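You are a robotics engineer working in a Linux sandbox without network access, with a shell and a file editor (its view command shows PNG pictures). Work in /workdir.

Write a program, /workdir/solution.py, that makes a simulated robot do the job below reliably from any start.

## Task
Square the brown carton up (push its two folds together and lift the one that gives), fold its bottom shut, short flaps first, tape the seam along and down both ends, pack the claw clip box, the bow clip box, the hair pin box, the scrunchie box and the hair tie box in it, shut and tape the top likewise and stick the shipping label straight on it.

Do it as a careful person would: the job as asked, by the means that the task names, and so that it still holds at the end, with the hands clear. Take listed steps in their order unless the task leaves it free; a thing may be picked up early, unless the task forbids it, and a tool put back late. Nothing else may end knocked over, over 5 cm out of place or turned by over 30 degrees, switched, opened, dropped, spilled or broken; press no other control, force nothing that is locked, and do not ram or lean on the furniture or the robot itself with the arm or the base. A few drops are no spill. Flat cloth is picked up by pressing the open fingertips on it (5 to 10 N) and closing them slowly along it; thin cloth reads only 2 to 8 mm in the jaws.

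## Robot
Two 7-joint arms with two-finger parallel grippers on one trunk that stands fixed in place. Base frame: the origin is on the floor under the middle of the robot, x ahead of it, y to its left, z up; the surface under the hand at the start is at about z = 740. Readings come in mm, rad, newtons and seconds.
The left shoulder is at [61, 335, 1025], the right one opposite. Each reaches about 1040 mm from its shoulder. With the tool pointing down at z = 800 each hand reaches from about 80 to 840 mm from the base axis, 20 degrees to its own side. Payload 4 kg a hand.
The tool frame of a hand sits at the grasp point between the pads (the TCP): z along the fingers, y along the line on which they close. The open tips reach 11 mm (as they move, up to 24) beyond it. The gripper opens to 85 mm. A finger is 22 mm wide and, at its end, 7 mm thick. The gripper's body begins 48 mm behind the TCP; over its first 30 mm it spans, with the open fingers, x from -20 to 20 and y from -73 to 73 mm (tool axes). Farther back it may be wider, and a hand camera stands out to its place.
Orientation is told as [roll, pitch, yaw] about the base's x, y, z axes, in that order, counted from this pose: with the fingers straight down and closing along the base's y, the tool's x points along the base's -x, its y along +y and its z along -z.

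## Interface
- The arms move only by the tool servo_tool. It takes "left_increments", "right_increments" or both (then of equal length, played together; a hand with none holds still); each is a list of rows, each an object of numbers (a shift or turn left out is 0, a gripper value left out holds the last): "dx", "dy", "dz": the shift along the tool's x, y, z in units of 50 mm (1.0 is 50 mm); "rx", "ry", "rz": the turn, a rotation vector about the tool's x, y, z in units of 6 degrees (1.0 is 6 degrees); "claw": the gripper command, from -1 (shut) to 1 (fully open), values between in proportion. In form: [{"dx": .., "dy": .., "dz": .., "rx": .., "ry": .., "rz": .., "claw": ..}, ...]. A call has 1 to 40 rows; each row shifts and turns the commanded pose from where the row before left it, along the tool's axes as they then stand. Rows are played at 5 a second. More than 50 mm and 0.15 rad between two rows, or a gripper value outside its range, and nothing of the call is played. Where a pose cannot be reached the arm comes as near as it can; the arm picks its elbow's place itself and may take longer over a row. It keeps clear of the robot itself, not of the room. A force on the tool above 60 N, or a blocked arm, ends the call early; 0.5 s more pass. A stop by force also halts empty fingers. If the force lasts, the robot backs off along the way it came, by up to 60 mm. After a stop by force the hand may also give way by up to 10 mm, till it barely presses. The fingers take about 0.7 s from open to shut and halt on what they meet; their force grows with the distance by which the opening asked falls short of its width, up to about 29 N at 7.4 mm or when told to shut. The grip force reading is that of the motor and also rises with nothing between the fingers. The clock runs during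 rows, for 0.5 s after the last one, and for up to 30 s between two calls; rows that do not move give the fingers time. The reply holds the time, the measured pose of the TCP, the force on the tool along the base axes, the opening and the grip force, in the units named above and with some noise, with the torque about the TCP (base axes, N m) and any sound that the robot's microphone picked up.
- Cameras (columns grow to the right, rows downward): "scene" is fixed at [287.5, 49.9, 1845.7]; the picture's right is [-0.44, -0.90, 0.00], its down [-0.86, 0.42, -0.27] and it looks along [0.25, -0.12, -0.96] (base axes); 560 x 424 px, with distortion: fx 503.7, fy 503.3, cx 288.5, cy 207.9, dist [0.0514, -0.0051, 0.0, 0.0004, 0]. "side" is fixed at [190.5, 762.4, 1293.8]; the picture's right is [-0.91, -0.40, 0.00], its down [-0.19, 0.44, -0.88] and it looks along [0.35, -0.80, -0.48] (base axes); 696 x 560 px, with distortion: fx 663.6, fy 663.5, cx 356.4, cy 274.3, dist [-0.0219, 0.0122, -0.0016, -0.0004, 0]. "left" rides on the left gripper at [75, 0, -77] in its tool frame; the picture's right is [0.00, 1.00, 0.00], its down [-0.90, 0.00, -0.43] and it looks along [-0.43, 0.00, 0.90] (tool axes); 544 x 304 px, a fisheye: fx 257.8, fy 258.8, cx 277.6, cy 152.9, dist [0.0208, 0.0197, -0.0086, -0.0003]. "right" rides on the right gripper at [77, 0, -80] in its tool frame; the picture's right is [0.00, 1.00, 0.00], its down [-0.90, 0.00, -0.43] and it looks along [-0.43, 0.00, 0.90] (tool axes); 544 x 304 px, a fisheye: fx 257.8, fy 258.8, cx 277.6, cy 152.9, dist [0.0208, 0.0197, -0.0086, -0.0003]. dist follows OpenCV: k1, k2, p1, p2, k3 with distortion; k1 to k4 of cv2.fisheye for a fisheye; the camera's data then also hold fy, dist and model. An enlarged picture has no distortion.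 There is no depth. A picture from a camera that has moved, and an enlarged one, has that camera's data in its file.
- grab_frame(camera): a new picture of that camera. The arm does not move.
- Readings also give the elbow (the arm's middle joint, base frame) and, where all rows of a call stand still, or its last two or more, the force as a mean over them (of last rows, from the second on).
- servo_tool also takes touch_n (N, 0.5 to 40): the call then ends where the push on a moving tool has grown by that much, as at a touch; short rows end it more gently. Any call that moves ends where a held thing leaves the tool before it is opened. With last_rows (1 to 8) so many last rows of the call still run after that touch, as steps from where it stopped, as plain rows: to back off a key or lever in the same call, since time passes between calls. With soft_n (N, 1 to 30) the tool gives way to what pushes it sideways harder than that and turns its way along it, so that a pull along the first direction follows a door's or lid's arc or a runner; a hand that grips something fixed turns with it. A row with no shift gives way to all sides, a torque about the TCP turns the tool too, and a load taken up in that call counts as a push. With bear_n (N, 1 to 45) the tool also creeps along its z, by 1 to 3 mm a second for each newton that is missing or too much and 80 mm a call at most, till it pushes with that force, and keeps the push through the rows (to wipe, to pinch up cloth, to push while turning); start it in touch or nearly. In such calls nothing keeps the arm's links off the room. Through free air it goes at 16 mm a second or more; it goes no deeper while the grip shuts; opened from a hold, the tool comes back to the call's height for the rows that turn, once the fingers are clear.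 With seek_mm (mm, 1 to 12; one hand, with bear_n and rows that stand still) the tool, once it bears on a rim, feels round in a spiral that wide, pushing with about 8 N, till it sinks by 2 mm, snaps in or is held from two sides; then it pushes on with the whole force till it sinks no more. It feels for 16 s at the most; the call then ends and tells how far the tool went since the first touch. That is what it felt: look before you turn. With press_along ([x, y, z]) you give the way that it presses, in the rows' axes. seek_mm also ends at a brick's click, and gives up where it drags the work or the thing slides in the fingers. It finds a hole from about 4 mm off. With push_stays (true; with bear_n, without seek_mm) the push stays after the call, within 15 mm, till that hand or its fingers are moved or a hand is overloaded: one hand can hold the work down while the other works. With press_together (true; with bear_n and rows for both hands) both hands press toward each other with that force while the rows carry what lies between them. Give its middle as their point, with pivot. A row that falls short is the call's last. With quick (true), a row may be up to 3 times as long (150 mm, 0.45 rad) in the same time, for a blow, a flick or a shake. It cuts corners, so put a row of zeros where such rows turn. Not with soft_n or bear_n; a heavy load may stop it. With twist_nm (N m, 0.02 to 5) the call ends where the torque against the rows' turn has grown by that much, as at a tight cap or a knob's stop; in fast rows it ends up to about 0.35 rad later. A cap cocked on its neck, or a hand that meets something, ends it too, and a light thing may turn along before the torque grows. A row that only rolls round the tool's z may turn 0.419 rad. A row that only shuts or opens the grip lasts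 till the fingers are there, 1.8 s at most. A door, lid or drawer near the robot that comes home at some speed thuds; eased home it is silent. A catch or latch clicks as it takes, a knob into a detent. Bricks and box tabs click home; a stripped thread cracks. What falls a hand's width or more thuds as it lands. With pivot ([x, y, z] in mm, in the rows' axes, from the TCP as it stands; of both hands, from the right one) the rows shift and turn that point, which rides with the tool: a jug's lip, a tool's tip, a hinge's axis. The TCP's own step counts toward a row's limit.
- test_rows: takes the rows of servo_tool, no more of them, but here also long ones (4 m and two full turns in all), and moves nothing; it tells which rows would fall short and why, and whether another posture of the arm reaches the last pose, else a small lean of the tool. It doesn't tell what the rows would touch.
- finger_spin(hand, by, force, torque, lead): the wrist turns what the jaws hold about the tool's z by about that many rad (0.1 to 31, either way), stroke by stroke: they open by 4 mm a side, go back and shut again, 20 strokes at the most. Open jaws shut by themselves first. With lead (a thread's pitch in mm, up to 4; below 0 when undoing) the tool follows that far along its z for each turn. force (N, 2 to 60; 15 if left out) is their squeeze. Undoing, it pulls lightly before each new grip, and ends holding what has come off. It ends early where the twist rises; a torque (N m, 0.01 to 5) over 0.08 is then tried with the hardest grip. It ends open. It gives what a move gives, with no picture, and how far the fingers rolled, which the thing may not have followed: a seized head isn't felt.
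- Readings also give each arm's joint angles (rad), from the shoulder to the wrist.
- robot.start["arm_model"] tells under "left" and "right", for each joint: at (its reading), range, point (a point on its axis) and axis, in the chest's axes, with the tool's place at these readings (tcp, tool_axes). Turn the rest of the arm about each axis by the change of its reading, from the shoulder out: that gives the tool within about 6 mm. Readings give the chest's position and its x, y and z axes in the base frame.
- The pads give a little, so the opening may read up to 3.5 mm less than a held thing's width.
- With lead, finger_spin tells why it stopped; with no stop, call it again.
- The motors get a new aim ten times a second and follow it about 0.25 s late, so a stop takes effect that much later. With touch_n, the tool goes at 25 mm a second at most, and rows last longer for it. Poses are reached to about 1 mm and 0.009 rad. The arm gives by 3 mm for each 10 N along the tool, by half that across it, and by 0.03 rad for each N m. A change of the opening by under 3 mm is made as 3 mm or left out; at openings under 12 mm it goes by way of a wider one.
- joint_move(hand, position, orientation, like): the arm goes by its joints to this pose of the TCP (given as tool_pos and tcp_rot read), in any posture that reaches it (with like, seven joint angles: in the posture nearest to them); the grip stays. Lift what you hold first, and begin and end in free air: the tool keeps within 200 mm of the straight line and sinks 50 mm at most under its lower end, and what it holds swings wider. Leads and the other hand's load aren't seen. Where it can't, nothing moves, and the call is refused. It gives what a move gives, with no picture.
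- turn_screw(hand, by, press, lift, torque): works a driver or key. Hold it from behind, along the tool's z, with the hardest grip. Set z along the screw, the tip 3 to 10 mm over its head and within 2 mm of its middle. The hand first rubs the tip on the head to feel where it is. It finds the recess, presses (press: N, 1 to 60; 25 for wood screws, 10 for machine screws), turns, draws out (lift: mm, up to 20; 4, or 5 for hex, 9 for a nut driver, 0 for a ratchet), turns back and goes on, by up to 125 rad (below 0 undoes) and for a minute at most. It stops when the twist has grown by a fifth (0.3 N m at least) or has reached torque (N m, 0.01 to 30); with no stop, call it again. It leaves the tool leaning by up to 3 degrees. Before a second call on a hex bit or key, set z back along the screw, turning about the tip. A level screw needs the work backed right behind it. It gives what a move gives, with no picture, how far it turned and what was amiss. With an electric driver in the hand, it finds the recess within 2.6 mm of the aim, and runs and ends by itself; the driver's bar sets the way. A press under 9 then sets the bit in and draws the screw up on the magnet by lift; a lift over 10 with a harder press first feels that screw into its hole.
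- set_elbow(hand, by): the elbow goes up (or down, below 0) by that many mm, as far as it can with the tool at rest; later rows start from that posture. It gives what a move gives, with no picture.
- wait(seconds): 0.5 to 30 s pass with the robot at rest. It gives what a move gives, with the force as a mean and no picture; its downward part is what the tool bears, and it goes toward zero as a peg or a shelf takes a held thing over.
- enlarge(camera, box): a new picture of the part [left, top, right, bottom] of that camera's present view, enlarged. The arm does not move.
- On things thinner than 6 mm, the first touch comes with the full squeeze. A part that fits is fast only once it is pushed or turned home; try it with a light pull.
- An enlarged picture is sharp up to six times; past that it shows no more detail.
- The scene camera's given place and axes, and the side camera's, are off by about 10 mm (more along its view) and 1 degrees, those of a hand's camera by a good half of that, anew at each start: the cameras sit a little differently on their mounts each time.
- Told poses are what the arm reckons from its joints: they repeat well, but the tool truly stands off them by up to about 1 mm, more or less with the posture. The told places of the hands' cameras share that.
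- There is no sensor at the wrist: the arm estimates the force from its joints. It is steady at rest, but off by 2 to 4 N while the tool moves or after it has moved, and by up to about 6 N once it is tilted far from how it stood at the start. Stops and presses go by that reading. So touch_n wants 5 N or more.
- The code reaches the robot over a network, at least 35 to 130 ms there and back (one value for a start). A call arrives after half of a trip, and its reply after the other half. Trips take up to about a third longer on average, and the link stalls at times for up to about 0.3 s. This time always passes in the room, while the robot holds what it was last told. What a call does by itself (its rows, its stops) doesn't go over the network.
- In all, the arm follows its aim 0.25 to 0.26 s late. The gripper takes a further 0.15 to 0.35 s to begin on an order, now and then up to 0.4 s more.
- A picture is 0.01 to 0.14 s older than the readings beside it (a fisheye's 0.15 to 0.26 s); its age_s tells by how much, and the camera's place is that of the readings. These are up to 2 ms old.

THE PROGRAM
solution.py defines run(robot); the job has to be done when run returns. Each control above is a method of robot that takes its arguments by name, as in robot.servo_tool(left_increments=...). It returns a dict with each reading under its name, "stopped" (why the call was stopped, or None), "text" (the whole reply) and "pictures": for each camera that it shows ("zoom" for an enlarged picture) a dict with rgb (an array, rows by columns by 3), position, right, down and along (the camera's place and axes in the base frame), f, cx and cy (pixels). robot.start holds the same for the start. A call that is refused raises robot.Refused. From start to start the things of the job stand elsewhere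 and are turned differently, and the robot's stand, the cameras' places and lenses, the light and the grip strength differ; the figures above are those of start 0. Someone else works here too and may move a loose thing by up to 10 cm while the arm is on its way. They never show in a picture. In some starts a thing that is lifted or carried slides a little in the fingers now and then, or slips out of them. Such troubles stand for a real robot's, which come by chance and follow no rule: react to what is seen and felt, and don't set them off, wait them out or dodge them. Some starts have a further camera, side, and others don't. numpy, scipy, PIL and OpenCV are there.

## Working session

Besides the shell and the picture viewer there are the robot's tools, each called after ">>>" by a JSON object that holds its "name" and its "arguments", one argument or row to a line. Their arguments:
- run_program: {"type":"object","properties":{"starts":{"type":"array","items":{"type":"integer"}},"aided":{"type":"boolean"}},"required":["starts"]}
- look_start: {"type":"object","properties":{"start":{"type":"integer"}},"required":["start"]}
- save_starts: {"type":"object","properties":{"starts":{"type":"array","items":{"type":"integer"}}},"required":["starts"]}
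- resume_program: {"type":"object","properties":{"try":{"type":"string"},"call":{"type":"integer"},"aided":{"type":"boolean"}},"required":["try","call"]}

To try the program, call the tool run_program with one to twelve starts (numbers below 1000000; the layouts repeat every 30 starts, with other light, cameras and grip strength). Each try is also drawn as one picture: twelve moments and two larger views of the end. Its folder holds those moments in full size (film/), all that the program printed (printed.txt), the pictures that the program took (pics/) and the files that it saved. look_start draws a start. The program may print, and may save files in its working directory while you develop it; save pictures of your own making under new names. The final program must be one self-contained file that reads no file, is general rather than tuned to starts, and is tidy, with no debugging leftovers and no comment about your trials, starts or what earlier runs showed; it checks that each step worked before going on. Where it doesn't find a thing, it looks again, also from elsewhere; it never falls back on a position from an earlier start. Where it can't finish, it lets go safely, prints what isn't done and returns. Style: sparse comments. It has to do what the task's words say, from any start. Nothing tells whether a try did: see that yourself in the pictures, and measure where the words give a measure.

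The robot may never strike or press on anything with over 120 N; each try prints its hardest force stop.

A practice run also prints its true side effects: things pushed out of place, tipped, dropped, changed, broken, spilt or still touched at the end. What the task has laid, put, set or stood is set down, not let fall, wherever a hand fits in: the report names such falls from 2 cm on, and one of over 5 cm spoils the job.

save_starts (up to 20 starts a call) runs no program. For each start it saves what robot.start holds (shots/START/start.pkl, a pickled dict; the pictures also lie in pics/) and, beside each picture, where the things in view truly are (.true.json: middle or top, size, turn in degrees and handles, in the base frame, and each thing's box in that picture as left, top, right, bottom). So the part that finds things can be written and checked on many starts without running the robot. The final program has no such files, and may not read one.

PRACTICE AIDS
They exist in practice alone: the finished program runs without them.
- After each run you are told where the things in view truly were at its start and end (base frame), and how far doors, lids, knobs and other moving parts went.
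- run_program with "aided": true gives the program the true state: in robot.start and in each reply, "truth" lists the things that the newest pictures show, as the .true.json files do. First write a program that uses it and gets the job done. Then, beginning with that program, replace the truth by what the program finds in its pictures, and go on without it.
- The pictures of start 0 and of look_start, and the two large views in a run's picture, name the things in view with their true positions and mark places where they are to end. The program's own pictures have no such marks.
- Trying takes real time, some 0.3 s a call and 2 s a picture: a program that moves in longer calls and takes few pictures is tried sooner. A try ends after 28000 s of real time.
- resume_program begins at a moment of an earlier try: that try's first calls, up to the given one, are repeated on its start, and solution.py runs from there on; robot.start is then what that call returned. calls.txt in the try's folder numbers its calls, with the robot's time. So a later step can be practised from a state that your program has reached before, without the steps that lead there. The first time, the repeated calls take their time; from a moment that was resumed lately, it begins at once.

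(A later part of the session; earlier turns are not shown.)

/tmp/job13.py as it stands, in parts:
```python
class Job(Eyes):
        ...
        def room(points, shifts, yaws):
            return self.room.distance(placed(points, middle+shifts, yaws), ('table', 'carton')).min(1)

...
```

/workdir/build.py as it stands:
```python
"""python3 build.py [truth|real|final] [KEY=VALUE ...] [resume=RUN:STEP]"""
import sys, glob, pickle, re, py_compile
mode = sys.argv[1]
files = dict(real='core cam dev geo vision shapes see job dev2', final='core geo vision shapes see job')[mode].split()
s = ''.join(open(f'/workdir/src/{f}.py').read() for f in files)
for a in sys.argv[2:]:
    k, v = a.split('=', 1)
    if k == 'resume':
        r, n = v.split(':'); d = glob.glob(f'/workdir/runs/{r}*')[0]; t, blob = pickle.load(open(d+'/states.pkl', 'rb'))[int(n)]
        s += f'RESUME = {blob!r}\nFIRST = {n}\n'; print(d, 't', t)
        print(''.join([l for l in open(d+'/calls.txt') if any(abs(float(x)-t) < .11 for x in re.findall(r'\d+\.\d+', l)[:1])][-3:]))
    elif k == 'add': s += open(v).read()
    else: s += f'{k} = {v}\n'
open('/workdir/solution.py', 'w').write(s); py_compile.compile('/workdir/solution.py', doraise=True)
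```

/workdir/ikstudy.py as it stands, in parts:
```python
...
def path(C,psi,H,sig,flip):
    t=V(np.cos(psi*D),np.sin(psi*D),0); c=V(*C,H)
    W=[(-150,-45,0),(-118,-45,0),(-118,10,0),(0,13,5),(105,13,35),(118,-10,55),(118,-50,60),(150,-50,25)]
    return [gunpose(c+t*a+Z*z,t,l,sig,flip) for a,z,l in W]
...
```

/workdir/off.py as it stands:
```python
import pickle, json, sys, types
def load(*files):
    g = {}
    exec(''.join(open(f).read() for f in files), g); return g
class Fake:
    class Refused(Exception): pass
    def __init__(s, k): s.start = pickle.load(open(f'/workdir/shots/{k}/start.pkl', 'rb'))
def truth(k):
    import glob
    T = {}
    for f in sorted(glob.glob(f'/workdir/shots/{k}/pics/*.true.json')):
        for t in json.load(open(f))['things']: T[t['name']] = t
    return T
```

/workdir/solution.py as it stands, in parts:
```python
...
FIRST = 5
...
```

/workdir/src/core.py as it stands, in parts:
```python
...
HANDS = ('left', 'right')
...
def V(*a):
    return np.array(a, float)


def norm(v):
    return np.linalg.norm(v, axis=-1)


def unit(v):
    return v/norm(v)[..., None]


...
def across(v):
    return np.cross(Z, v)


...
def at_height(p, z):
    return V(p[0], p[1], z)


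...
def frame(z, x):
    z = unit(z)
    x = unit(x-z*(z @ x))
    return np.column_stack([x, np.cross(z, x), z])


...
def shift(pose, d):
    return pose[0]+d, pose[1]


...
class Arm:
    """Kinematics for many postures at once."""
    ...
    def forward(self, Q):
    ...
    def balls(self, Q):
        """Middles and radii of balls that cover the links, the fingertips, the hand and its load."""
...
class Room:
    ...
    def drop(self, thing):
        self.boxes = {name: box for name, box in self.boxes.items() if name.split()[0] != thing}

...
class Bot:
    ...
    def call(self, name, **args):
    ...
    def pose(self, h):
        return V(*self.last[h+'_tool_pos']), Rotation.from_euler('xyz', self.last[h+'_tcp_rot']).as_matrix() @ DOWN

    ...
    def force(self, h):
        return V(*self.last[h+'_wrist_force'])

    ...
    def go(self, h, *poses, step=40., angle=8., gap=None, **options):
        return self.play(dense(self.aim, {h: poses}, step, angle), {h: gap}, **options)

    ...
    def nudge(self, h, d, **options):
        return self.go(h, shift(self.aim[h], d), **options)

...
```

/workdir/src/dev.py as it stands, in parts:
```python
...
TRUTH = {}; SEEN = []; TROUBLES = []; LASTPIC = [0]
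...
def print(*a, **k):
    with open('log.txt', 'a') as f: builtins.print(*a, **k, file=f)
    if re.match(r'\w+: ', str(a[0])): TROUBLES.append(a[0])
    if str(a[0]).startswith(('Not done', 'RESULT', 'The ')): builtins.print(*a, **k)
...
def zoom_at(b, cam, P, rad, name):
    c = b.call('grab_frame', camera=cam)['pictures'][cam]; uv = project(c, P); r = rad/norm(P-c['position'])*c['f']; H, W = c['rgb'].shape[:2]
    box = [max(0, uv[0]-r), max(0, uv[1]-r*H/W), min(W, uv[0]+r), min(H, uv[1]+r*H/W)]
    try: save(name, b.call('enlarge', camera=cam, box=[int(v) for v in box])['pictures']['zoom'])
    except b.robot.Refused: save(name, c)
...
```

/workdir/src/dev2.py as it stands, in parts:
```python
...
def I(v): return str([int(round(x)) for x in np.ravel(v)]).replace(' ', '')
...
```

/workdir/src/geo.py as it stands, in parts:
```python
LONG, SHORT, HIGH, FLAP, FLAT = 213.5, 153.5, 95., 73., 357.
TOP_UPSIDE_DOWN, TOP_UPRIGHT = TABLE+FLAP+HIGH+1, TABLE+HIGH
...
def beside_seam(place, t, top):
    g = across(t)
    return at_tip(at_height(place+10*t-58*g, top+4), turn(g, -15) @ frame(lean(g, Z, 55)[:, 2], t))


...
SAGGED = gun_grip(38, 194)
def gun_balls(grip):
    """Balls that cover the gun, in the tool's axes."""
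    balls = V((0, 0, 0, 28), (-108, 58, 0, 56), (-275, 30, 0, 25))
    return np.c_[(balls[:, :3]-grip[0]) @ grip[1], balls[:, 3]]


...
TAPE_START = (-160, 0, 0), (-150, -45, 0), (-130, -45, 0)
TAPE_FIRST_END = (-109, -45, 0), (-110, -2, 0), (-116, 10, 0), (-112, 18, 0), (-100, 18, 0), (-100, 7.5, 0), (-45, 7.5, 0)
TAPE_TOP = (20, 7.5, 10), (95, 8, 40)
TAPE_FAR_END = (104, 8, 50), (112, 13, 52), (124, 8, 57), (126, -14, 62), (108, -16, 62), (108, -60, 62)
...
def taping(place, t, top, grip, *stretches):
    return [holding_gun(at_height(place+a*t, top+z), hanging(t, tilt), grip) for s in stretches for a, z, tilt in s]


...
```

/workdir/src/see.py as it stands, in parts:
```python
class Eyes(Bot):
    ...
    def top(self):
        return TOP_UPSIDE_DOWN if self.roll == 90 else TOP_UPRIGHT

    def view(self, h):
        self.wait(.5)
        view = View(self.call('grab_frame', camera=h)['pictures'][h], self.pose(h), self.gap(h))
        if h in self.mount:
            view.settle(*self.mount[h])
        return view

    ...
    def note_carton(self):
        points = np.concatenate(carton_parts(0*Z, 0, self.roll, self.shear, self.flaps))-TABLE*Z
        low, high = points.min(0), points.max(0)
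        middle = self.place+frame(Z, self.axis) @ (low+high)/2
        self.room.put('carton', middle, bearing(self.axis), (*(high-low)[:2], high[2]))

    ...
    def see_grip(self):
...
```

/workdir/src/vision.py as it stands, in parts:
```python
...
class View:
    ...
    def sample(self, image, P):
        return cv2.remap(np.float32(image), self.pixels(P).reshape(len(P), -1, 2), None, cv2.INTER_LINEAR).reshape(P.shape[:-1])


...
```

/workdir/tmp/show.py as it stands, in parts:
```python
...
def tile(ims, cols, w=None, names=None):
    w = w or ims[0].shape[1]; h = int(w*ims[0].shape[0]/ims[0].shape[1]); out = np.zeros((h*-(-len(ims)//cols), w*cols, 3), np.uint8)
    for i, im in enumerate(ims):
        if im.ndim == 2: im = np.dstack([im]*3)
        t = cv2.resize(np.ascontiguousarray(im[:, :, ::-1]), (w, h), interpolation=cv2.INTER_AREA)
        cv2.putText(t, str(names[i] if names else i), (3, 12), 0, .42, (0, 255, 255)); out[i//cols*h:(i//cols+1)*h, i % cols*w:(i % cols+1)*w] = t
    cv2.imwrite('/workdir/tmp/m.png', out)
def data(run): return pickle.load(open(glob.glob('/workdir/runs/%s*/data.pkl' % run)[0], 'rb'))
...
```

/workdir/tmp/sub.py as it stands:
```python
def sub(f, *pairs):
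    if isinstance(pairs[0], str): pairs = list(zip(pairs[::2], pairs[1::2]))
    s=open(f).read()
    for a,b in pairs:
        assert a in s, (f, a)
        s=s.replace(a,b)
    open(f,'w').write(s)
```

```bash
cd /workdir; cut -c1-400 runs/062_start73/log.txt
```

```text
#5 tape the bottom t=415
    see_carton @0 roll 90 [483,-56] yaw -132 shear 88 flaps [90,90,51,51] err [1,-1] 0.1 true 88 [96,88,51,51] [96]
    see_gun @1 [386,269,769] up [0,0,10] err [-2,-1,0] 0.0 tilt 0 [99]
    confirm tape gun [1,-1,0] 0.98
take_gun t=443 l[1,1,-5] r[0,-1,-1] fbf=51 ftf=2 lbf=96 lw=88 rbf=88 | c[427,-2,861] y-132 t90
    REFUSED joint_move left it found no way there; nothing moved [ 299.  -92. 1223.] [-0.4  0.3 -2.   1.8 -2.1 -1.  -1.2] from [434. 256. 962.] [-1.8 -0.3 -1.6  2.1 -0.7  0.8  0.9]
    REFUSED joint_move left it found no way there; nothing moved [ 299.  -92. 1223.] [-0.2  0.4 -2.   1.8 -1.9 -1.2 -1.3] from [434. 256. 962.] [-1.8 -0.3 -1.6  2.1 -0.7  0.8  0.9]
    REFUSED joint_move left it found no way there; nothing moved [ 299.  -92. 1223.] [-0.1  0.4 -2.   1.8 -1.9 -1.2 -1.3] from [434. 256. 962.] [-1.8 -0.3 -1.6  2.1 -0.7  0.8  0.9]
    REFUSED joint_move left it found no way there; nothing moved [ 299.  -92. 1223.] [ 0.3 -0.2 -0.8  1.8 -2.7 -0.7 -0.7] from [434. 256. 962.] [-1.8 -0.3 -1.6  2.1 -0.7  0.8  0.9]
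    REFUSED joint_move left it found no way there; nothing moved [ 299.  -92. 1223.] [-0.1  0.5 -2.   1.8 -1.8 -1.3 -1.3] from [434. 256. 962.] [-1.8 -0.3 -1.6  2.1 -0.7  0.8  0.9]
    REFUSED joint_move left it found no way there; nothing moved [ 299.  -92. 1223.] [ 0.   0.6 -2.   1.8 -1.8 -1.4 -1.4] from [434. 256. 962.] [-1.8 -0.3 -1.6  2.1 -0.7  0.8  0.9]
    REFUSED joint_move left it found no way there; nothing moved [ 299.  -92. 1223.] [ 0.2  0.7 -2.1  1.8 -1.6 -1.7 -1.4] from [434. 256. 962.] [-1.8 -0.3 -1.6  2.1 -0.7  0.8  0.9]
    REFUSED joint_move left it found no way there; nothing moved [ 299.  -92. 1223.] [ 0.2  0.7 -2.1  1.8 -1.6 -1.7 -1.4] from [434. 256. 962.] [-1.8 -0.3 -1.6  2.1 -0.7  0.8  0.9]
    REFUSED joint_move left it found no way there; nothing moved [ 299.  -92. 1223.] [ 0.5 -0.1 -0.7  1.8 -2.7 -0.7 -0.8] from [ 471.  255. 1064.] [-1.3 -0.4 -1.   2.2 -0.9  0.7  0.2]
    REFUSED joint_move left it found no way there; nothing moved [ 299.  -92. 1223.] [-0.3  0.3 -2.   1.8 -2.  -1.1 -1.2] from [ 471.  255. 1064.] [-1.3 -0.4 -1.   2.2 -0.9  0.7  0.2]
    REFUSED joint_move left it found no way there; nothing moved [ 299.  -92. 1223.] [-0.3  0.3 -2.   1.8 -2.  -1.1 -1.2] from [ 471.  255. 1064.] [-1.3 -0.4 -1.   2.2 -0.9  0.7  0.2]
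    REFUSED joint_move left it found no way there; nothing moved [ 299.  -92. 1223.] [ 0.3 -0.2 -0.8  1.8 -2.7 -0.7 -0.7] from [ 471.  255. 1064.] [-1.3 -0.4 -1.   2.2 -0.9  0.7  0.2]
    REFUSED joint_move left it found no way there; nothing moved [ 299.  -92. 1223.] [ 0.6 -0.1 -0.7  1.8 -2.6 -0.7 -0.8] from [ 471.  255. 1064.] [-1.3 -0.4 -1.   2.2 -0.9  0.7  0.2]
    REFUSED joint_move left it found no way there; nothing moved [ 299.  -92. 1223.] [ 0.7 -0.1 -0.5  1.8 -2.6 -0.7 -0.8] from [ 471.  255. 1064.] [-1.3 -0.4 -1.   2.2 -0.9  0.7  0.2]
    REFUSED joint_move left it found no way there; nothing moved [ 299.  -92. 1223.] [ 0.3  0.9 -2.2  1.8 -1.5 -1.9 -1.4] from [ 471.  255. 1064.] [-1.3 -0.4 -1.   2.2 -0.9  0.7  0.2]
    REFUSED joint_move left it found no way there; nothing moved [ 299.  -92. 1223.] [-0.4  0.3 -2.   1.8 -2.1 -1.  -1.2] from [ 653.  518. 1280.] [-1.2  0.1 -0.7  1.7 -1.   0.3 -0.2]
    REFUSED joint_move left it found no way there; nothing moved [ 299.  -92. 1223.] [-0.2  0.3 -2.   1.8 -2.  -1.1 -1.3] from [ 653.  518. 1280.] [-1.2  0.1 -0.7  1.7 -1.   0.3 -0.2]
    REFUSED joint_move left it found no way there; nothing moved [ 299.  -92. 1223.] [ 0.6 -0.1 -0.7  1.8 -2.6 -0.7 -0.8] from [ 653.  518. 1280.] [-1.2  0.1 -0.7  1.7 -1.   0.3 -0.2]
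    REFUSED joint_move left it found no way there; nothing moved [ 299.  -92. 1223.] [-0.   0.5 -2.   1.8 -1.8 -1.4 -1.4] from [ 653.  518. 1280.] [-1.2  0.1 -0.7  1.7 -1.   0.3 -0.2]
    REFUSED joint_move left it found no way there; nothing moved [ 299.  -92. 1223.] [ 0.1  0.6 -2.1  1.8 -1.7 -1.5 -1.4] from [ 653.  518. 1280.] [-1.2  0.1 -0.7  1.7 -1.   0.3 -0.2]
    REFUSED joint_move left it found no way there; nothing moved [ 299.  -92. 1223.] [ 0.1  0.6 -2.1  1.8 -1.7 -1.6 -1.4] from [ 653.  518. 1280.] [-1.2  0.1 -0.7  1.7 -1.   0.3 -0.2]
    REFUSED joint_move left it found no way there; nothing moved [ 299.  -92. 1223.] [-0.   0.5 -2.   1.8  1.4  1.4  1.8] from [ 653.  518. 1280.] [-1.2  0.1 -0.7  1.7 -1.   0.3 -0.2]
    REFUSED joint_move left it found no way there; nothing moved [ 299.  -92. 1223.] [ 0.1  0.6 -2.1  1.8  1.4  1.5  1.8] from [ 653.  518. 1280.] [-1.2  0.1 -0.7  1.7 -1.   0.3 -0.2]
run_tape t=455 l[-1,5,-5] r[1,-1,0] bbf=51 bw=92 fbf=51 rbf=88 rw=88 | c[427,-2,861] y-132 t90
tape_seam: the left arm has no clear way
    REFUSED joint_move left it found no way there; nothing moved [430. 258. 962.] [-1.9 -0.7 -1.3  2.1 -1.1  1.2  1.3] from [ 653.  519. 1280.] [-1.2  0.1 -0.7  1.7 -1.   0.3 -0.2]
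    REFUSED joint_move left it found no way there; nothing moved [430. 258. 962.] [-1.8 -0.7 -1.3  2.1 -1.   1.1  1.2] from [ 653.  519. 1280.] [-1.2  0.1 -0.7  1.7 -1.   0.3 -0.2]
    REFUSED joint_move left it found no way there; nothing moved [430. 258. 962.] [-2.  -1.1 -1.1  2.1 -1.2  1.6  1.4] from [ 653.  519. 1280.] [-1.2  0.1 -0.7  1.7 -1.   0.3 -0.2]
    REFUSED joint_move left it found no way there; nothing moved [430. 258. 962.] [-0.7  1.1 -2.1  2.1 -1.9 -1.6  1.9] from [ 653.  519. 1280.] [-1.2  0.1 -0.7  1.7 -1.   0.3 -0.2]
    REFUSED joint_move left it found no way there; nothing moved [430. 258. 962.] [-0.8  1.1 -2.   2.1 -1.9 -1.5  1.9] from [ 653.  519. 1280.] [-1.2  0.1 -0.7  1.7 -1.   0.3 -0.2]
put_gun_back t=481 l[0,1,0] r[0,1,-2] fbf=51 ftf=2 lbf=96 lw=88 rbf=88 | c[427,-2,861] y-132 t90
    see_carton @3 roll 90 [483,-56] yaw -132 shear 88 flaps [90,90,50,51] err [1,-1] 0.0 true 88 [96,88,51,51] [97]
    see_gun @4 [383,270,769] up [0,0,10] err [-2,0,0] -0.0 tilt 0 [99]
    confirm tape gun [1,0,0] 0.97
take_gun t=514 l[-1,2,-4] r[0,0,-1] fbf=51 ftf=2 lbf=96 lw=88 rbf=88 | c[427,-2,861] y-132 t90
    confirm carton [0,2,0] 0.96
hold_seam t=542 l[0,3,-5] r[-1,1,7] bbf=90 bw=92 fbf=90 lbf=96 lw=88 rbf=90 | c[427,-2,861] y-132 t90
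    see_grip @7 36.8 [-192.7   30.     3.8] gap 22.1 true 38.5 192.2 0.7 []
run_tape t=606 l[0,3,-4] r[1,1,-2] bbf=90 bw=92 fbf=90 lbf=96 lw=88 rbf=90 rw=88 | c[424,-6,861] y-130 t90
    REFUSED joint_move left it found no way there; nothing moved [430. 258. 962.] [-0.7  1.1 -2.1  2.1 -1.9 -1.6  1.9] from [ 500.  -31. 1202.] [-0.4  0.7 -1.9  1.7  1.3  1.   2.2]
    REFUSED joint_move left it found no way there; nothing moved [430. 258. 962.] [-0.8  1.  -1.9  2.1 -1.9 -1.4  1.9] from [ 500.  -31. 1202.] [-0.4  0.7 -1.9  1.7  1.3  1.   2.2]
    REFUSED joint_move left it found no way there; nothing moved [430. 258. 962.] [-1.   0.6 -1.7  2.1 -2.2 -0.9  2.3] from [ 500.  -31. 1202.] [-0.4  0.7 -1.9  1.7  1.3  1.   2.2]
    REFUSED joint_move left it found no way there; nothing moved [430. 258. 962.] [-1.8 -0.2 -1.7  2.1  2.6 -0.7 -2.4] from [ 500.  -31. 1202.] [-0.4  0.7 -1.9  1.7  1.3  1.   2.2]
    REFUSED joint_move left it found no way there; nothing moved [430. 258. 962.] [-0.9  0.2 -1.2  2.1 -2.8 -0.6  2.9] from [ 500.  -31. 1202.] [-0.4  0.7 -1.9  1.7  1.3  1.   2.2]
    REFUSED joint_move left it found no way there; nothing moved [430. 258. 962.] [-0.8  0.2 -1.1  2.1 -2.9 -0.6  3. ] from [ 500.  -31. 1202.] [-0.4  0.7 -1.9  1.7  1.3  1.   2.2]
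put_gun_back t=634 l[-1,2,0] r[0,2,-2] fbf=90 lbf=96 lw=88 rbf=90 | c[424,-6,861] y-130 t90
    see_gun @8 [388,270,769] up [0,0,10] err [-2,-1,0] 0.3 tilt 0 [99]
    see_carton @9 roll 90 [482,-57] yaw -130 shear 88 flaps [90,90,90,90] err [1,0] 0.1 true 88 [96,90,90,90] [95]
    seam_is_taped @9+3 True [95]
RESULT 366 s real, 1 troubles: tape_seam: the left arm has no clear way
```

```bash
cd /workdir && cat > tmp/t1.py <<'EOF'
import sys; sys.path.insert(0,'/workdir')
from off import *
import numpy as np, re
G = load('src/core.py','src/geo.py'); globals().update(G)
S = pickle.loads(pickle.load(open('runs/061_start73/states.pkl','rb'))[5][1])
arm = Arm.__new__(Arm); arm.__dict__.update(S['arm']['left']); arm.load = gun_balls(SAGGED)
for l in open('runs/062_start73/log.txt'):
    if 'REFUSED' not in l: continue
    a = [np.array(x.split(), float) for x in re.findall(r'\[([^\]]*)\]', l)]
    Q = np.linspace(a[3], a[1], 30); p = arm.forward(Q)[0]
    d = unit(p[-1]-p[0]); t = np.clip((p-p[0]) @ d, 0, norm(p[-1]-p[0])); off = norm(p-p[0]-t[:, None]*d).max()
    B, r = arm.balls(Q)
    print(a[0], 'off %.0f sink %.0f' % (off, min(p[0, 2], p[-1, 2])-p[:, 2].min()), 'min x of balls', (B[:, 4:, 0]-r[4:]).min().round(), 'end', B[-1, [1, 4, 6, -3, -2, -1]].round().astype(int).tolist() if '-v' in sys.argv else '')
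EOF
python3 tmp/t1.py -v | cut -c1-230 | awk 'NR%3==1'
```

```text
[ 299.  -92. 1223.] off 185 sink 0 min x of balls 77.0 end [[164, 390, 1429], [135, 78, 1400], [227, -9, 1290], [315, -61, 1002], [283, -105, 1112], [311, -86, 1278]]
[ 299.  -92. 1223.] off 195 sink 0 min x of balls 63.0 end [[-22, 363, 1436], [121, 85, 1408], [230, 7, 1307], [351, -30, 1029], [312, -80, 1134], [322, -62, 1302]]
[ 299.  -92. 1223.] off 181 sink 0 min x of balls 50.0 end [[325, 292, 1350], [108, 69, 1399], [211, -17, 1300], [334, -65, 1024], [287, -111, 1128], [295, -96, 1296]]
[ 299.  -92. 1223.] off 169 sink 0 min x of balls 51.0 end [[169, 379, 1429], [109, 72, 1400], [210, -13, 1296], [329, -53, 1018], [283, -102, 1121], [293, -92, 1289]]
[ 299.  -92. 1223.] off 205 sink 0 min x of balls 49.0 end [[26, 362, 1443], [107, 62, 1395], [197, -30, 1288], [296, -82, 1004], [256, -126, 1111], [277, -112, 1278]]
[ 299.  -92. 1223.] off 212 sink 0 min x of balls 77.0 end [[164, 390, 1429], [135, 78, 1400], [227, -9, 1290], [315, -61, 1002], [283, -105, 1112], [311, -86, 1278]]
[ 299.  -92. 1223.] off 232 sink 0 min x of balls 48.0 end [[257, 345, 1397], [106, 69, 1398], [206, -15, 1294], [317, -61, 1013], [277, -107, 1119], [293, -91, 1287]]
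[ 299.  -92. 1223.] off 166 sink 143 min x of balls 47.0 end [[257, 345, 1397], [105, 69, 1398], [211, -18, 1302], [343, -65, 1030], [293, -111, 1132], [295, -97, 1301]]
[430. 258. 962.] off 87 sink 0 min x of balls 250.0 end [[113, 59, 1343], [334, 268, 1264], [395, 264, 1108], [614, 182, 912], [532, 265, 949], [371, 282, 997]]
[430. 258. 962.] off 144 sink 0 min x of balls 284.0 end [[309, 607, 1221], [348, 297, 1255], [399, 278, 1097], [615, 192, 897], [527, 271, 930], [367, 278, 986]]
[430. 258. 962.] off 157 sink 0 min x of balls 175.0 end [[175, 532, 1376], [334, 284, 1268], [396, 261, 1114], [617, 157, 931], [535, 244, 958], [372, 265, 1001]]
[430. 258. 962.] off 165 sink 0 min x of balls 165.0 end [[108, 392, 1438], [342, 282, 1260], [397, 260, 1103], [610, 157, 910], [529, 243, 941], [369, 265, 991]]
```

```bash
cd /workdir && cat tmp/show.py; ls runs/061_start74/pics | sed -n 40,120p | tr '\n' ' '; awk '$2>660 && $2<740' runs/061_start74/calls.txt | cut -c1-100 | tr '\n' ';'; sed -n 70,90p runs/061_start74/log.txt | cut -c1-220
```

```text
import pickle, sys, cv2, numpy as np, glob
def tile(ims, cols, w=None, names=None):
    w = w or ims[0].shape[1]; h = int(w*ims[0].shape[0]/ims[0].shape[1]); out = np.zeros((h*-(-len(ims)//cols), w*cols, 3), np.uint8)
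    for i, im in enumerate(ims):
        if im.ndim == 2: im = np.dstack([im]*3)
        t = cv2.resize(np.ascontiguousarray(im[:, :, ::-1]), (w, h), interpolation=cv2.INTER_AREA)
        cv2.putText(t, str(names[i] if names else i), (3, 12), 0, .42, (0, 255, 255)); out[i//cols*h:(i//cols+1)*h, i % cols*w:(i % cols+1)*w] = t
    cv2.imwrite('/workdir/tmp/m.png', out)
def data(run): return pickle.load(open(glob.glob('/workdir/runs/%s*/data.pkl' % run)[0], 'rb'))
if __name__ == '__main__':
    D = data(sys.argv[1]); idx = eval(sys.argv[2]) if len(sys.argv) > 2 else range(len(D)); idx = [i for i in idx if i < len(D)]
    tile([D[i]['pic']['rgb'] for i in idx], int(sys.argv[3]) if len(sys.argv) > 3 else 6, int(sys.argv[4]) if len(sys.argv) > 4 else 320, ['%d %s %s' % (i, D[i]['tag'], D[i]['hand'][0]) for i in idx])
090_right.png 101_left.json 101_left.png 106_right.json 106_right.png 116_left.json 116_left.png 122_left.json 122_left.png 124_right.json 124_right.png 137_left.json 137_left.png 159_left.json 159_left.png 162_left.json 162_left.png 169_left.json 169_left.png 171_right.json 171_right.png 190_left.json 190_left.png 193_left.json 193_left.png 199_left.json 199_left.png 201_right.json 201_right.png 215_left.json 215_left.png 222_left.json 222_left.png 225_right.json 225_right.png 235_left.json 235_left.png 238_left.json 238_left.png 245_left.json 245_left.png 247_right.json 247_right.png 259_left.json 259_left.png 262_left.json 262_left.png 267_left.json 267_left.png 271_left.json 271_left.png 309_left.json 309_left.png 313_left.json 313_left.png 317_left.json 317_left.png 355_left.json 355_left.png 359_left.json 359_left.png 363_left.json 363_left.png 378_right.json 378_right.png 383_left.json 383_left.png 422_left.json 422_left.png 426_left.json 426_left.png 431_left.json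 431_left.png 444_right.json 444_right.png 449_left.json 449_left.png 464_left.json 464_left.png 468_left.json 468_left.png 304 660.4 s servo_tool;305 664.4 s servo_tool;306 665.5 s wait;307 665.6 s grab_frame;308 669.4 s servo_tool;309 678.0 s servo_tool;310 680.4 s servo_tool;311 682.0 s servo_tool;312 684.6 s servo_tool;313 687.1 s servo_tool;314 695.7 s servo_tool;315 700.0 s servo_tool;316 708.6 s servo_tool;317 714.1 s servo_tool;318 716.7 s servo_tool;319 718.1 s servo_tool;320 719.5 s servo_tool;321 720.9 s servo_tool;322 722.3 s servo_tool;323 723.7 s servo_tool;324 725.2 s servo_tool;325 726.6 s servo_tool;326 728.0 s servo_tool;327 729.6 s wait;328 731.2 s servo_tool;329 733.6 s servo_tool;330 736.7 s servo_tool;331 738.3 s servo_tool;332 739.1 s servo_tool;hold_seam t=822 l[-3,-3,-4] r[-2,-2,9] bbf=90 bw=92 fbf=90 lbf=90 lw=88 rbf=95 | c[453,14,862] y-132 t90
    see_grip @53 49.3 [-204.7   30.     0.5] gap 22.0 true 48.6 205.0 2.6 []
run_tape t=826 l[-2,-1,-4] r[-2,-2,9] bbf=90 bw=92 fbf=90 lbf=90 lw=88 rbf=95 | c[453,14,862] y-132 t90
tape_seam: left hand out of reach, approached as far as the arm can: row 9 (row 9: the arm would meet the other arm; short by 10.0 mm and 0.017 rad)
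    see_carton @54 roll 90 [509,-40] yaw -131 shear 87 flaps [90,90,90,90] err [1,-1] 0.6 true 88 [90,95,90,90] [96]
    stage left margin -320
    see_gun @55+4 [734,-319,752] up [0,1,-10] err [5,-1,-9] -0.0 tilt 176 [0,0,92,97]
take_gun t=886 l[-2,-2,1] r[-1,-1,1] bbf=90 btf=1 bw=92 fbf=90 lbf=90 rbf=95 rw=88 | c[453,14,861] y-132 t90
tape_seam: the left arm has no clear way
put_gun_back t=910 l[-2,-1,-2] r[-1,-1,0] bbf=90 fbf=90 lbf=90 lw=88 rbf=95 | c[453,14,861] y-132 t90
Not done: tape the bottom, stand it upright, spread the top flaps, pack the claw clip box, pack the bow clip box, pack the hair pin box, pack the scrunchie box, pack the hair tie box, fold the short top flaps, fold the l
RESULT 1105 s real, 5 troubles: tape_seam: the left arm has no clear way; tape_seam: the left arm has no clear way; tape_seam: the tape was not cut; tape_seam: left hand out of reach, approached as far as the arm can: r
```

```bash
cd /workdir && cat tmp/vt.py; ls runs/061_start74/film; grep -l "not cut" runs/*/log.txt runs/*/printed.txt 2>/dev/null
```

```text
import sys, time, os; sys.path[:0]=['tmp','.']
from show import *
from off import load
G=load('src/core.py','src/geo.py','src/vision.py',*(['src/shapes.py'] if os.path.exists('src/shapes.py') else [])); G['DEBUG']=1; G['DBG']={}; globals().update(G)
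np.set_printoptions(precision=1, suppress=True, linewidth=200)
RUNS=[f[5:].split('/')[0] for f in sorted(glob.glob('runs/05[5-9]*/data.pkl'))]
def raw(d): return View(d['pic'],d['pose'],d['gap'])
def flat_truth(T):
    c=T['brown carton']; return V(*(V(*c['centre'])+75*heading(c['yaw']))[:2],c['yaw'])
def cal(run, show=False):
    f='tmp/cal_%s.pkl'%run
    if not os.path.exists(f):
        D=data(run); C={}; x0=flat_truth(D[11]['truth'])
        for h in HANDS:
            vs=[raw(d) for d in D if d['tag']=='survey' and d['hand']==h]; w=wood_tint(vs)
            vs+=[raw(d) for d in D[12:15] if d['hand']==h and np.abs(flat_truth(d['truth'])-x0).max()<.1 and 'brown carton' in d['seen']]
            [v.settle(np.zeros(6),w,25) for v in vs]
            x,q=fit_mount(vs); C[h]=x[3:],w
            if show: print(len(vs),x[:3]-x0,x[3:],'%.3f'%q,end=' | ')
        pickle.dump(C,open(f,'wb'))
    return pickle.load(open(f,'rb'))
def view(d,C):
    v=raw(d); v.settle(*C[d['hand']]); return v
def overlay(v,parts,colour=(0,255,0),im=None,k=2):
    im=cv2.resize(np.uint8(np.clip(v.rgb*1.4,0,255)),None,fx=k,fy=k,interpolation=cv2.INTER_CUBIC) if im is None else im
    D=cv2.resize(np.float32(v.outside(parts,v.rays)),None,fx=k,fy=k); im[np.abs(D)<.3]=colour; return im
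def carton_truth(d):
    T=d['truth']; c=T['brown carton']; roll=d['me']['roll']; n='brown carton '; side='bottom' if roll<180 else 'top'
    if not all(n+k in T for k in ('back wall','left wall')): return None
    m=(V(*c['centre'])+T[n+'back wall']['centre'])/2; yaw=c['yaw']
    if roll in (90,270): yaw=bearing(d['me']['axis'])+wrap(yaw-bearing(d['me']['axis']),180)
    return V(m[0],m[1],yaw,T[n+'left wall']['now'],*[T.get(n+k+' '+side+' flap',{'now':0})['now'] for k in ('left','right','front','back')])
00_0s.png
01_50s.png
02_76s.png
03_126s.png
04_157s.png
05_225s.png
06_300s.png
07_412s.png
08_510s.png
09_700s.png
10_822s.png
11_914s.png
runs/061_start72/log.txt
runs/061_start74/log.txt
runs/061_start72/printed.txt
runs/061_start74/printed.txt
```

```bash
cd /workdir && cat > tmp/e.py <<'EOF'
from sub import sub
sub('build.py', "        r, n = v.split(':'); d = glob.glob(f'/workdir/runs/{r}*')[0]; t, blob = pickle.load(open(d+'/states.pkl', 'rb'))[int(n)]\n",
 "        r, n, *view = v.split(':'); d = glob.glob(f'/workdir/runs/{r}*')[0]; t, blob = pickle.load(open(d+'/states.pkl', 'rb'))[int(n)]\n"
 "        if view:\n            w = pickle.load(open(d+'/data.pkl', 'rb'))[int(view[0])]; S = pickle.loads(blob); S['job'].update(w['me']); S['truth'] = w['truth']; t, blob = w['t'], pickle.dumps(S)\n")
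EOF
python3 tmp/e.py; ls runs/061_start74/pics | grep -c side; ls runs/061_start72/pics | grep -c side
cat > exp/cut.py <<'EOF'
def exp(self):
    self.note_carton(); self.room.drop('gun'); self.see_grip()
    where = self.place, -self.axis, self.top(); t = -self.axis
    def poses(*s): return taping(*where, self.in_hand, *s)
    def rep(tag, pic=False):
        p, R = self.pose('left'); roller = p-R @ self.in_hand[1].T @ self.in_hand[0]
        g = TRUTH['blue tape gun']; c = TRUTH['brown carton']
        m = (V(*c['centre'])+TRUTH['brown carton back wall']['centre'])/2
        F = frame(Z, t)
        print(tag, 'roller', I((roller-at_height(self.place, self.top())) @ F), 'F', I(self.force('left') @ F), I(self.force('right') @ F), 'carton', I(((m-self.place) @ F)[:2]), c['yaw'], 'gun', I((V(*g['centre'])-at_height(self.place, self.top())) @ F), I((V(*g['handles'][0])-at_height(self.place, self.top())) @ F), self.heard[-60:])
        if pic: zoom_at(self, 'side' if 'side' in CAMS else 'scene', roller+20*Z, 110, 'c_'+tag)
    self.go('left', *poses(TAPE_START), step=15)
    self.heard = ''
    self.go('left', *poses(TAPE_FIRST_END), step=3.5); rep('first', 1)
    aside = beside_seam(*where)
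    self.nudge('right', 25*Z, step=6)
    self.go('right', shift(aside, 25*Z), step=10, gap=0)
    self.go('right', shift(aside, -8*Z), step=4)
    self.go('left', *poses(TAPE_TOP), step=5); rep('top', 1)
    for k, p in enumerate(poses(TAPE_FAR_END)): self.go('left', p, step=3); self.call('grab_frame', camera='scene'); rep('far%d' % k, k > 3)
    for tilt in range(50, 17, -4):
        self.go('left', *poses([(107+(62-tilt)*.15, -60, tilt)]), step=4, angle=2); self.call('grab_frame', camera='scene'); rep('t%d' % tilt, tilt % 8 == 2)
        if 'snap' in self.heard: break
Job.steps = lambda self: [('exp', exp.__get__(self))]*20
LAST = FIRST+1
EOF
python3 build.py real resume=061_start74:5:48 add=exp/cut.py
```

```text
2
2
/workdir/runs/061_start74 t 665.5
306 665.5 s wait
307 665.6 s grab_frame
```

>>> {"name": "resume_program", "arguments": {
  "try": "061_start74",
  "call": 307,
  "aided": true
}}

```text
start 74: the program ran to its end; ended at 734 s after 59 calls; force stops 0; side effects: ct carton back bottom is still touched; ct gun is still touched; picture: runs/063_start74/film.png
truly, at the start (base frame, mm): brown carton middle [505.0, 66.0, 742.0], turned -123.0 degrees; claw clip box middle [682.0, -422.0, 761.0], turned -130.0 degrees; brown carton inside top [472.0, 88.0, 818.0], turned -123.0 degrees; bow clip box middle [615.0, -493.0, 757.0], turned -135.0 degrees; hair pin box middle [635.0, -373.0, 754.0], turned -134.0 degrees; scrunchie box middle [534.0, -427.0, 761.0], turned -128.0 degrees; hair tie box middle [586.0, -331.0, 758.0], turned -131.0 degrees; shipping label middle [534.0, 466.0, 815.0], turned -80.0 degrees; brown carton left wall middle [522.0, 91.0, 748.0], turned to 2.0 degrees (shut 90.0, open 0.0); brown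 carton left bottom flap middle [455.0, 135.0, 748.0], turned to 0.0 degrees (shut 90.0, open 0.0); brown carton left top flap middle [589.0, 48.0, 748.0], turned to 0.0 degrees (shut 90.0, open 0.0); brown carton front bottom flap middle [435.0, 112.0, 742.0], turned to 0.0 degrees (shut 90.0, open 0.0); white order tray middle [601.0, -413.0, 747.0], turned -132.0 degrees; blue tape gun middle [532.0, 293.0, 769.0], turned -3.0 degrees; brown carton front top flap middle [576.0, 20.0, 742.0], turned to 0.0 degrees (shut 90.0, open 0.0); brown carton back wall middle [424.0, -60.0, 751.0], turned to 178.0 degrees (shut 90.0, open 0.0)
truly, at the end (base frame, mm): brown carton middle [450.0, 16.0, 861.0], turned -132.0 degrees; claw clip box middle [682.0, -422.0, 761.0], turned -130.0 degrees; brown carton inside top [507.0, -35.0, 901.0], turned -132.0 degrees; bow clip box middle [615.0, -493.0, 757.0], turned -135.0 degrees; hair pin box middle [635.0, -373.0, 754.0], turned -134.0 degrees; scrunchie box middle [534.0, -427.0, 761.0], turned -128.0 degrees; hair tie box middle [586.0, -331.0, 758.0], turned -131.0 degrees; shipping label middle [534.0, 466.0, 815.0], turned -80.0 degrees; brown carton back bottom flap middle [532.0, -65.0, 907.0], turned to 90.1 degrees (shut 90.0, open 0.0); brown carton back wall middle [560.0, -90.0, 861.0], turned to 92.4 degrees (shut 90.0, open 0.0); blue tape gun middle [596.0, 55.0, 1004.0], turned -137.0 degrees; brown carton left bottom flap middle [550.0, 15.0, 903.0], turned to 90.0 degrees (shut 90.0, open 0.0); brown carton right bottom flap middle [460.0, -89.0, 900.0], turned to 95.0 degrees (shut 90.0, open 0.0); brown carton front bottom flap middle [478.0, -9.0, 907.0], turned to 90.3 degrees (shut 90.0, open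 0.0); brown carton left wall middle [577.0, 43.0, 861.0], turned to 87.6 degrees (shut 90.0, open 0.0); brown carton right wall middle [434.0, -117.0, 861.0], turned to 87.6 degrees (shut 90.0, open 0.0)
truly, parts that move: brown carton left wall turns from 90 (shut) to 0 (open) degrees: 2 at the start, 2 to 90.3 on the way, 87.6 at the end; brown carton left bottom flap turns from 90 (shut) to 0 (open) degrees: 0 at the start, 0 to 147.6 on the way, 90 at the end; brown carton left top flap turns from 90 (shut) to 0 (open) degrees: 0 at the start, 0 to 0 on the way, -0 at the end; brown carton front bottom flap turns from 90 (shut) to 0 (open) degrees: 0 at the start, 0 to 90.4 on the way, 90.3 at the end; brown carton front top flap turns from 90 (shut) to 0 (open) degrees: 0 at the start, 0 to 1.7 on the way, 1.5 at the end; brown carton back wall turns from 90 (shut) to 0 (open) degrees: 178 at the start, 49.3 to 178 on the way, 92.4 at the end; brown carton back bottom flap turns from 90 (shut) to 0 (open) degrees: 0 at the start, 0 to 90.1 on the way, 90.1 at the end; brown carton right top flap turns from 90 (shut) to 0 (open) degrees: -0 at the start, -0 to -0 on the way, -0 at the end
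RESULT 144 s real, 0 troubles:
```

```bash
cd /workdir && cut -c1-250 runs/063_start74/log.txt; cat > tmp/tl.py <<'EOF'
import sys, glob, cv2; sys.path.insert(0, '/workdir/tmp')
from show import tile
fs = [f for p in sys.argv[3:] for f in sorted(glob.glob(p))]
tile([cv2.imread(f)[:, :, ::-1] for f in fs], int(sys.argv[1]), int(sys.argv[2]), [f.split('/')[-1][:-4] for f in fs])
EOF
python3 tmp/tl.py 4 400 'runs/063*/c_first.png' 'runs/063*/c_top.png' 'runs/063*/c_far*.png' 'runs/063*/c_t50.png' 'runs/063*/c_t42.png' 'runs/063*/c_t34.png' 'runs/063*/c_t18.png'
```

```text
#5 exp t=664
    see_grip @0 39.0 [-191.5   30.    10.7] gap 22.0 true 40.4 190.4 9.5 []
first roller [-47,-4,17] F [-7,0,7] [3,0,9] carton [1,2] -134.0 gun [-94,-3,153] [-77,0,247] heard: rip, rip, rip, ripheard: rip, rip
top roller [92,0,13] F [-6,0,4] [-3,1,10] carton [1,2] -134.0 gun [146,0,149] [223,2,206] heard: rip, ripheard: rip, rip, rip, rip, ripheard: rip, rip
far0 roller [102,0,13] F [-5,0,4] [-3,1,10] carton [1,2] -134.0 gun [178,0,138] [264,2,181] , ripheard: rip, rip, rip, rip, ripheard: rip, ripheard: rip
far1 roller [113,1,15] F [-5,0,1] [-3,1,10] carton [1,2] -134.0 gun [191,1,137] [276,2,181] , ripheard: rip, rip, rip, rip, ripheard: rip, ripheard: rip
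far2 roller [125,-1,10] F [-5,0,-2] [-3,1,10] carton [1,2] -134.0 gun [213,0,124] [301,3,160] , ripheard: rip, rip, rip, rip, ripheard: rip, ripheard: rip
far3 roller [126,1,-12] F [-6,1,0] [-3,1,10] carton [1,2] -134.0 gun [225,1,94] [315,3,123] , ripheard: rip, rip, rip, rip, ripheard: rip, ripheard: rip
far4 roller [115,-1,-17] F [2,0,-2] [-4,2,11] carton [0,3] -133.0 gun [212,3,89] [300,3,125] : rip, rip, rip, rip, ripheard: rip, ripheard: ripheard: rip
far5 roller [115,0,-61] F [1,0,-1] [-4,2,11] carton [0,3] -133.0 gun [211,3,43] [299,3,80] , rip, rip, ripheard: rip, ripheard: ripheard: ripheard: rip
t50 roller [110,0,-59] F [-2,-1,-3] [-4,2,11] carton [-1,2] -133.0 gun [184,2,62] [264,2,115] , rip, rip, ripheard: rip, ripheard: ripheard: ripheard: rip
t46 roller [111,-1,-58] F [1,0,-1] [-4,2,11] carton [-1,2] -133.0 gun [177,3,68] [253,2,127] , rip, rip, ripheard: rip, ripheard: ripheard: ripheard: rip
t42 roller [114,0,-58] F [3,0,0] [-5,2,11] carton [-2,2] -133.0 gun [172,3,73] [242,1,137] , rip, rip, ripheard: rip, ripheard: ripheard: ripheard: rip
t38 roller [118,0,-57] F [5,1,-1] [-5,2,11] carton [-2,2] -133.0 gun [165,3,78] [230,1,147] , rip, rip, ripheard: rip, ripheard: ripheard: ripheard: rip
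t34 roller [121,-1,-56] F [7,0,3] [-5,2,11] carton [-2,2] -133.0 gun [158,2,82] [218,2,155] , rip, rip, ripheard: rip, ripheard: ripheard: ripheard: rip
t30 roller [122,-2,-54] F [8,-1,4] [-6,1,12] carton [-4,2] -132.0 gun [150,2,86] [204,2,163] , rip, rip, ripheard: rip, ripheard: ripheard: ripheard: rip
t26 roller [124,-3,-52] F [9,0,8] [-6,1,12] carton [-4,2] -132.0 gun [142,2,90] [190,1,172] , rip, rip, ripheard: rip, ripheard: ripheard: ripheard: rip
t22 roller [125,-5,-49] F [8,-3,12] [-6,1,12] carton [-4,2] -132.0 gun [133,1,93] [174,-1,179] , rip, rip, ripheard: rip, ripheard: ripheard: ripheard: rip
t18 roller [126,-6,-47] F [11,-2,15] [-6,2,12] carton [-4,2] -132.0 gun [125,1,95] [159,-1,184] , rip, rip, ripheard: rip, ripheard: ripheard: ripheard: rip
RESULT 144 s real, 0 troubles: 
```

View /workdir/tmp/m.png

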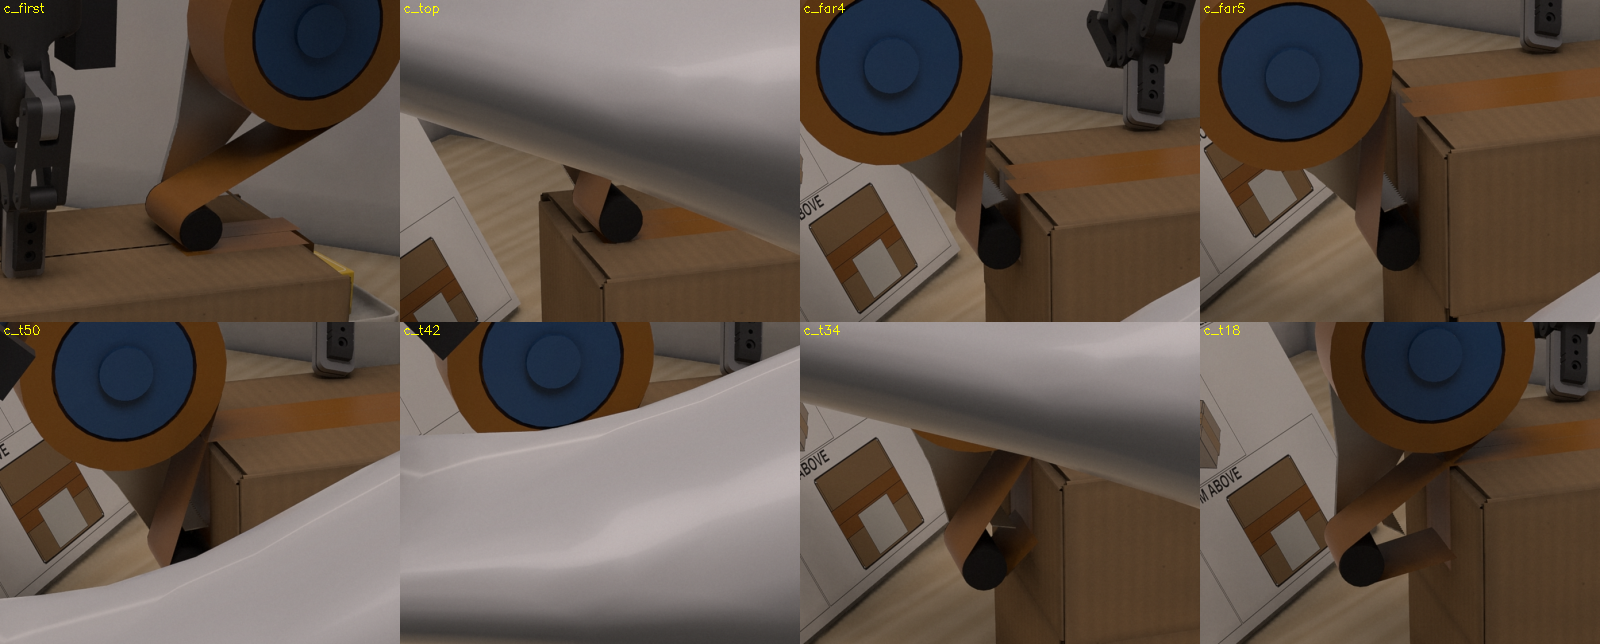

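```bash
cd /workdir && cat > exp/cut2.py <<'EOF'
def exp(self):
    self.note_carton(); self.room.drop('gun'); self.aim = {h: AIM[h] for h in HANDS} if 0 else self.aim
    self.call('grab_frame', camera='side')
    zoom_at(self, 'side', V(*TRUTH['carton leaflet']['centre']), 260, 'leaf')
    zoom_at(self, 'scene', V(*TRUTH['carton leaflet']['centre']), 260, 'leaf2')
Job.steps = lambda self: [('exp', exp.__get__(self))]*20
LAST = FIRST+1
EOF
ls runs/*/ | grep -i -m5 leaf; find . -iname "*leaf*.png" | head; python3 tmp/show.py 061_start74 "[2,7,4,9]" 2 544
```

```text
leaf.pkl
leaf.png
./runs/004_start0/leaf.png
```

View /workdir/runs/004_start0/leaf.png

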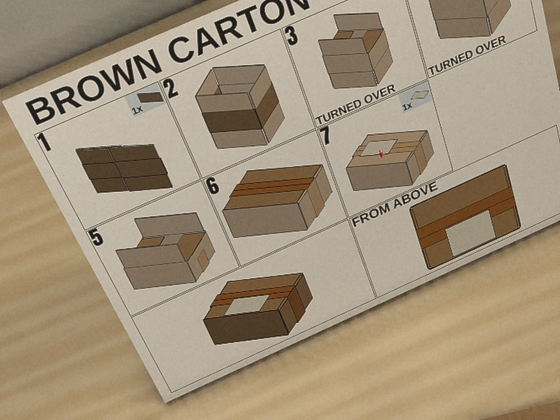

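```bash
cd /workdir && cat > tmp/t2.py <<'EOF'
import sys; sys.path[:0]=['tmp','.']
from vt import *
ims=[]; names=[]
for run in sys.argv[1:]:
    D=data(run)
    for i,d in enumerate(D):
        if d['tag']!='seam_is_taped': continue
        me=d['me']; v=view(d,me['mount']); t=-me['axis']; n=t if d['hand']=='left' else -t
        top=TOP_UPSIDE_DOWN if me['roll']==90 else TOP_UPRIGHT
        end=at_height(me['place'],top)+LONG/2*n; g=across(n)
        a,b=np.meshgrid(np.arange(-50,50,.5),np.arange(-5,95,.5))
        P=end+a[...,None]*g-b[...,None]*Z
        im=np.dstack([v.sample(v.rgb[...,c],P) for c in range(3)]); im=np.uint8(np.clip(im*140/im.mean(),0,255))
        for z in range(0,91,10): im[10+2*z,:8+6*(z%50==0)]=(0,255,0)
        ims.append(im); names.append('%s %s %d'%(run[-2:],'far' if d['hand']=='left' else 'first',me['roll']))
tile(ims,8,180,names)
EOF
python3 tmp/t2.py 061_start70 061_start73 061_start75 061_start76
```

```text
(no output)
```

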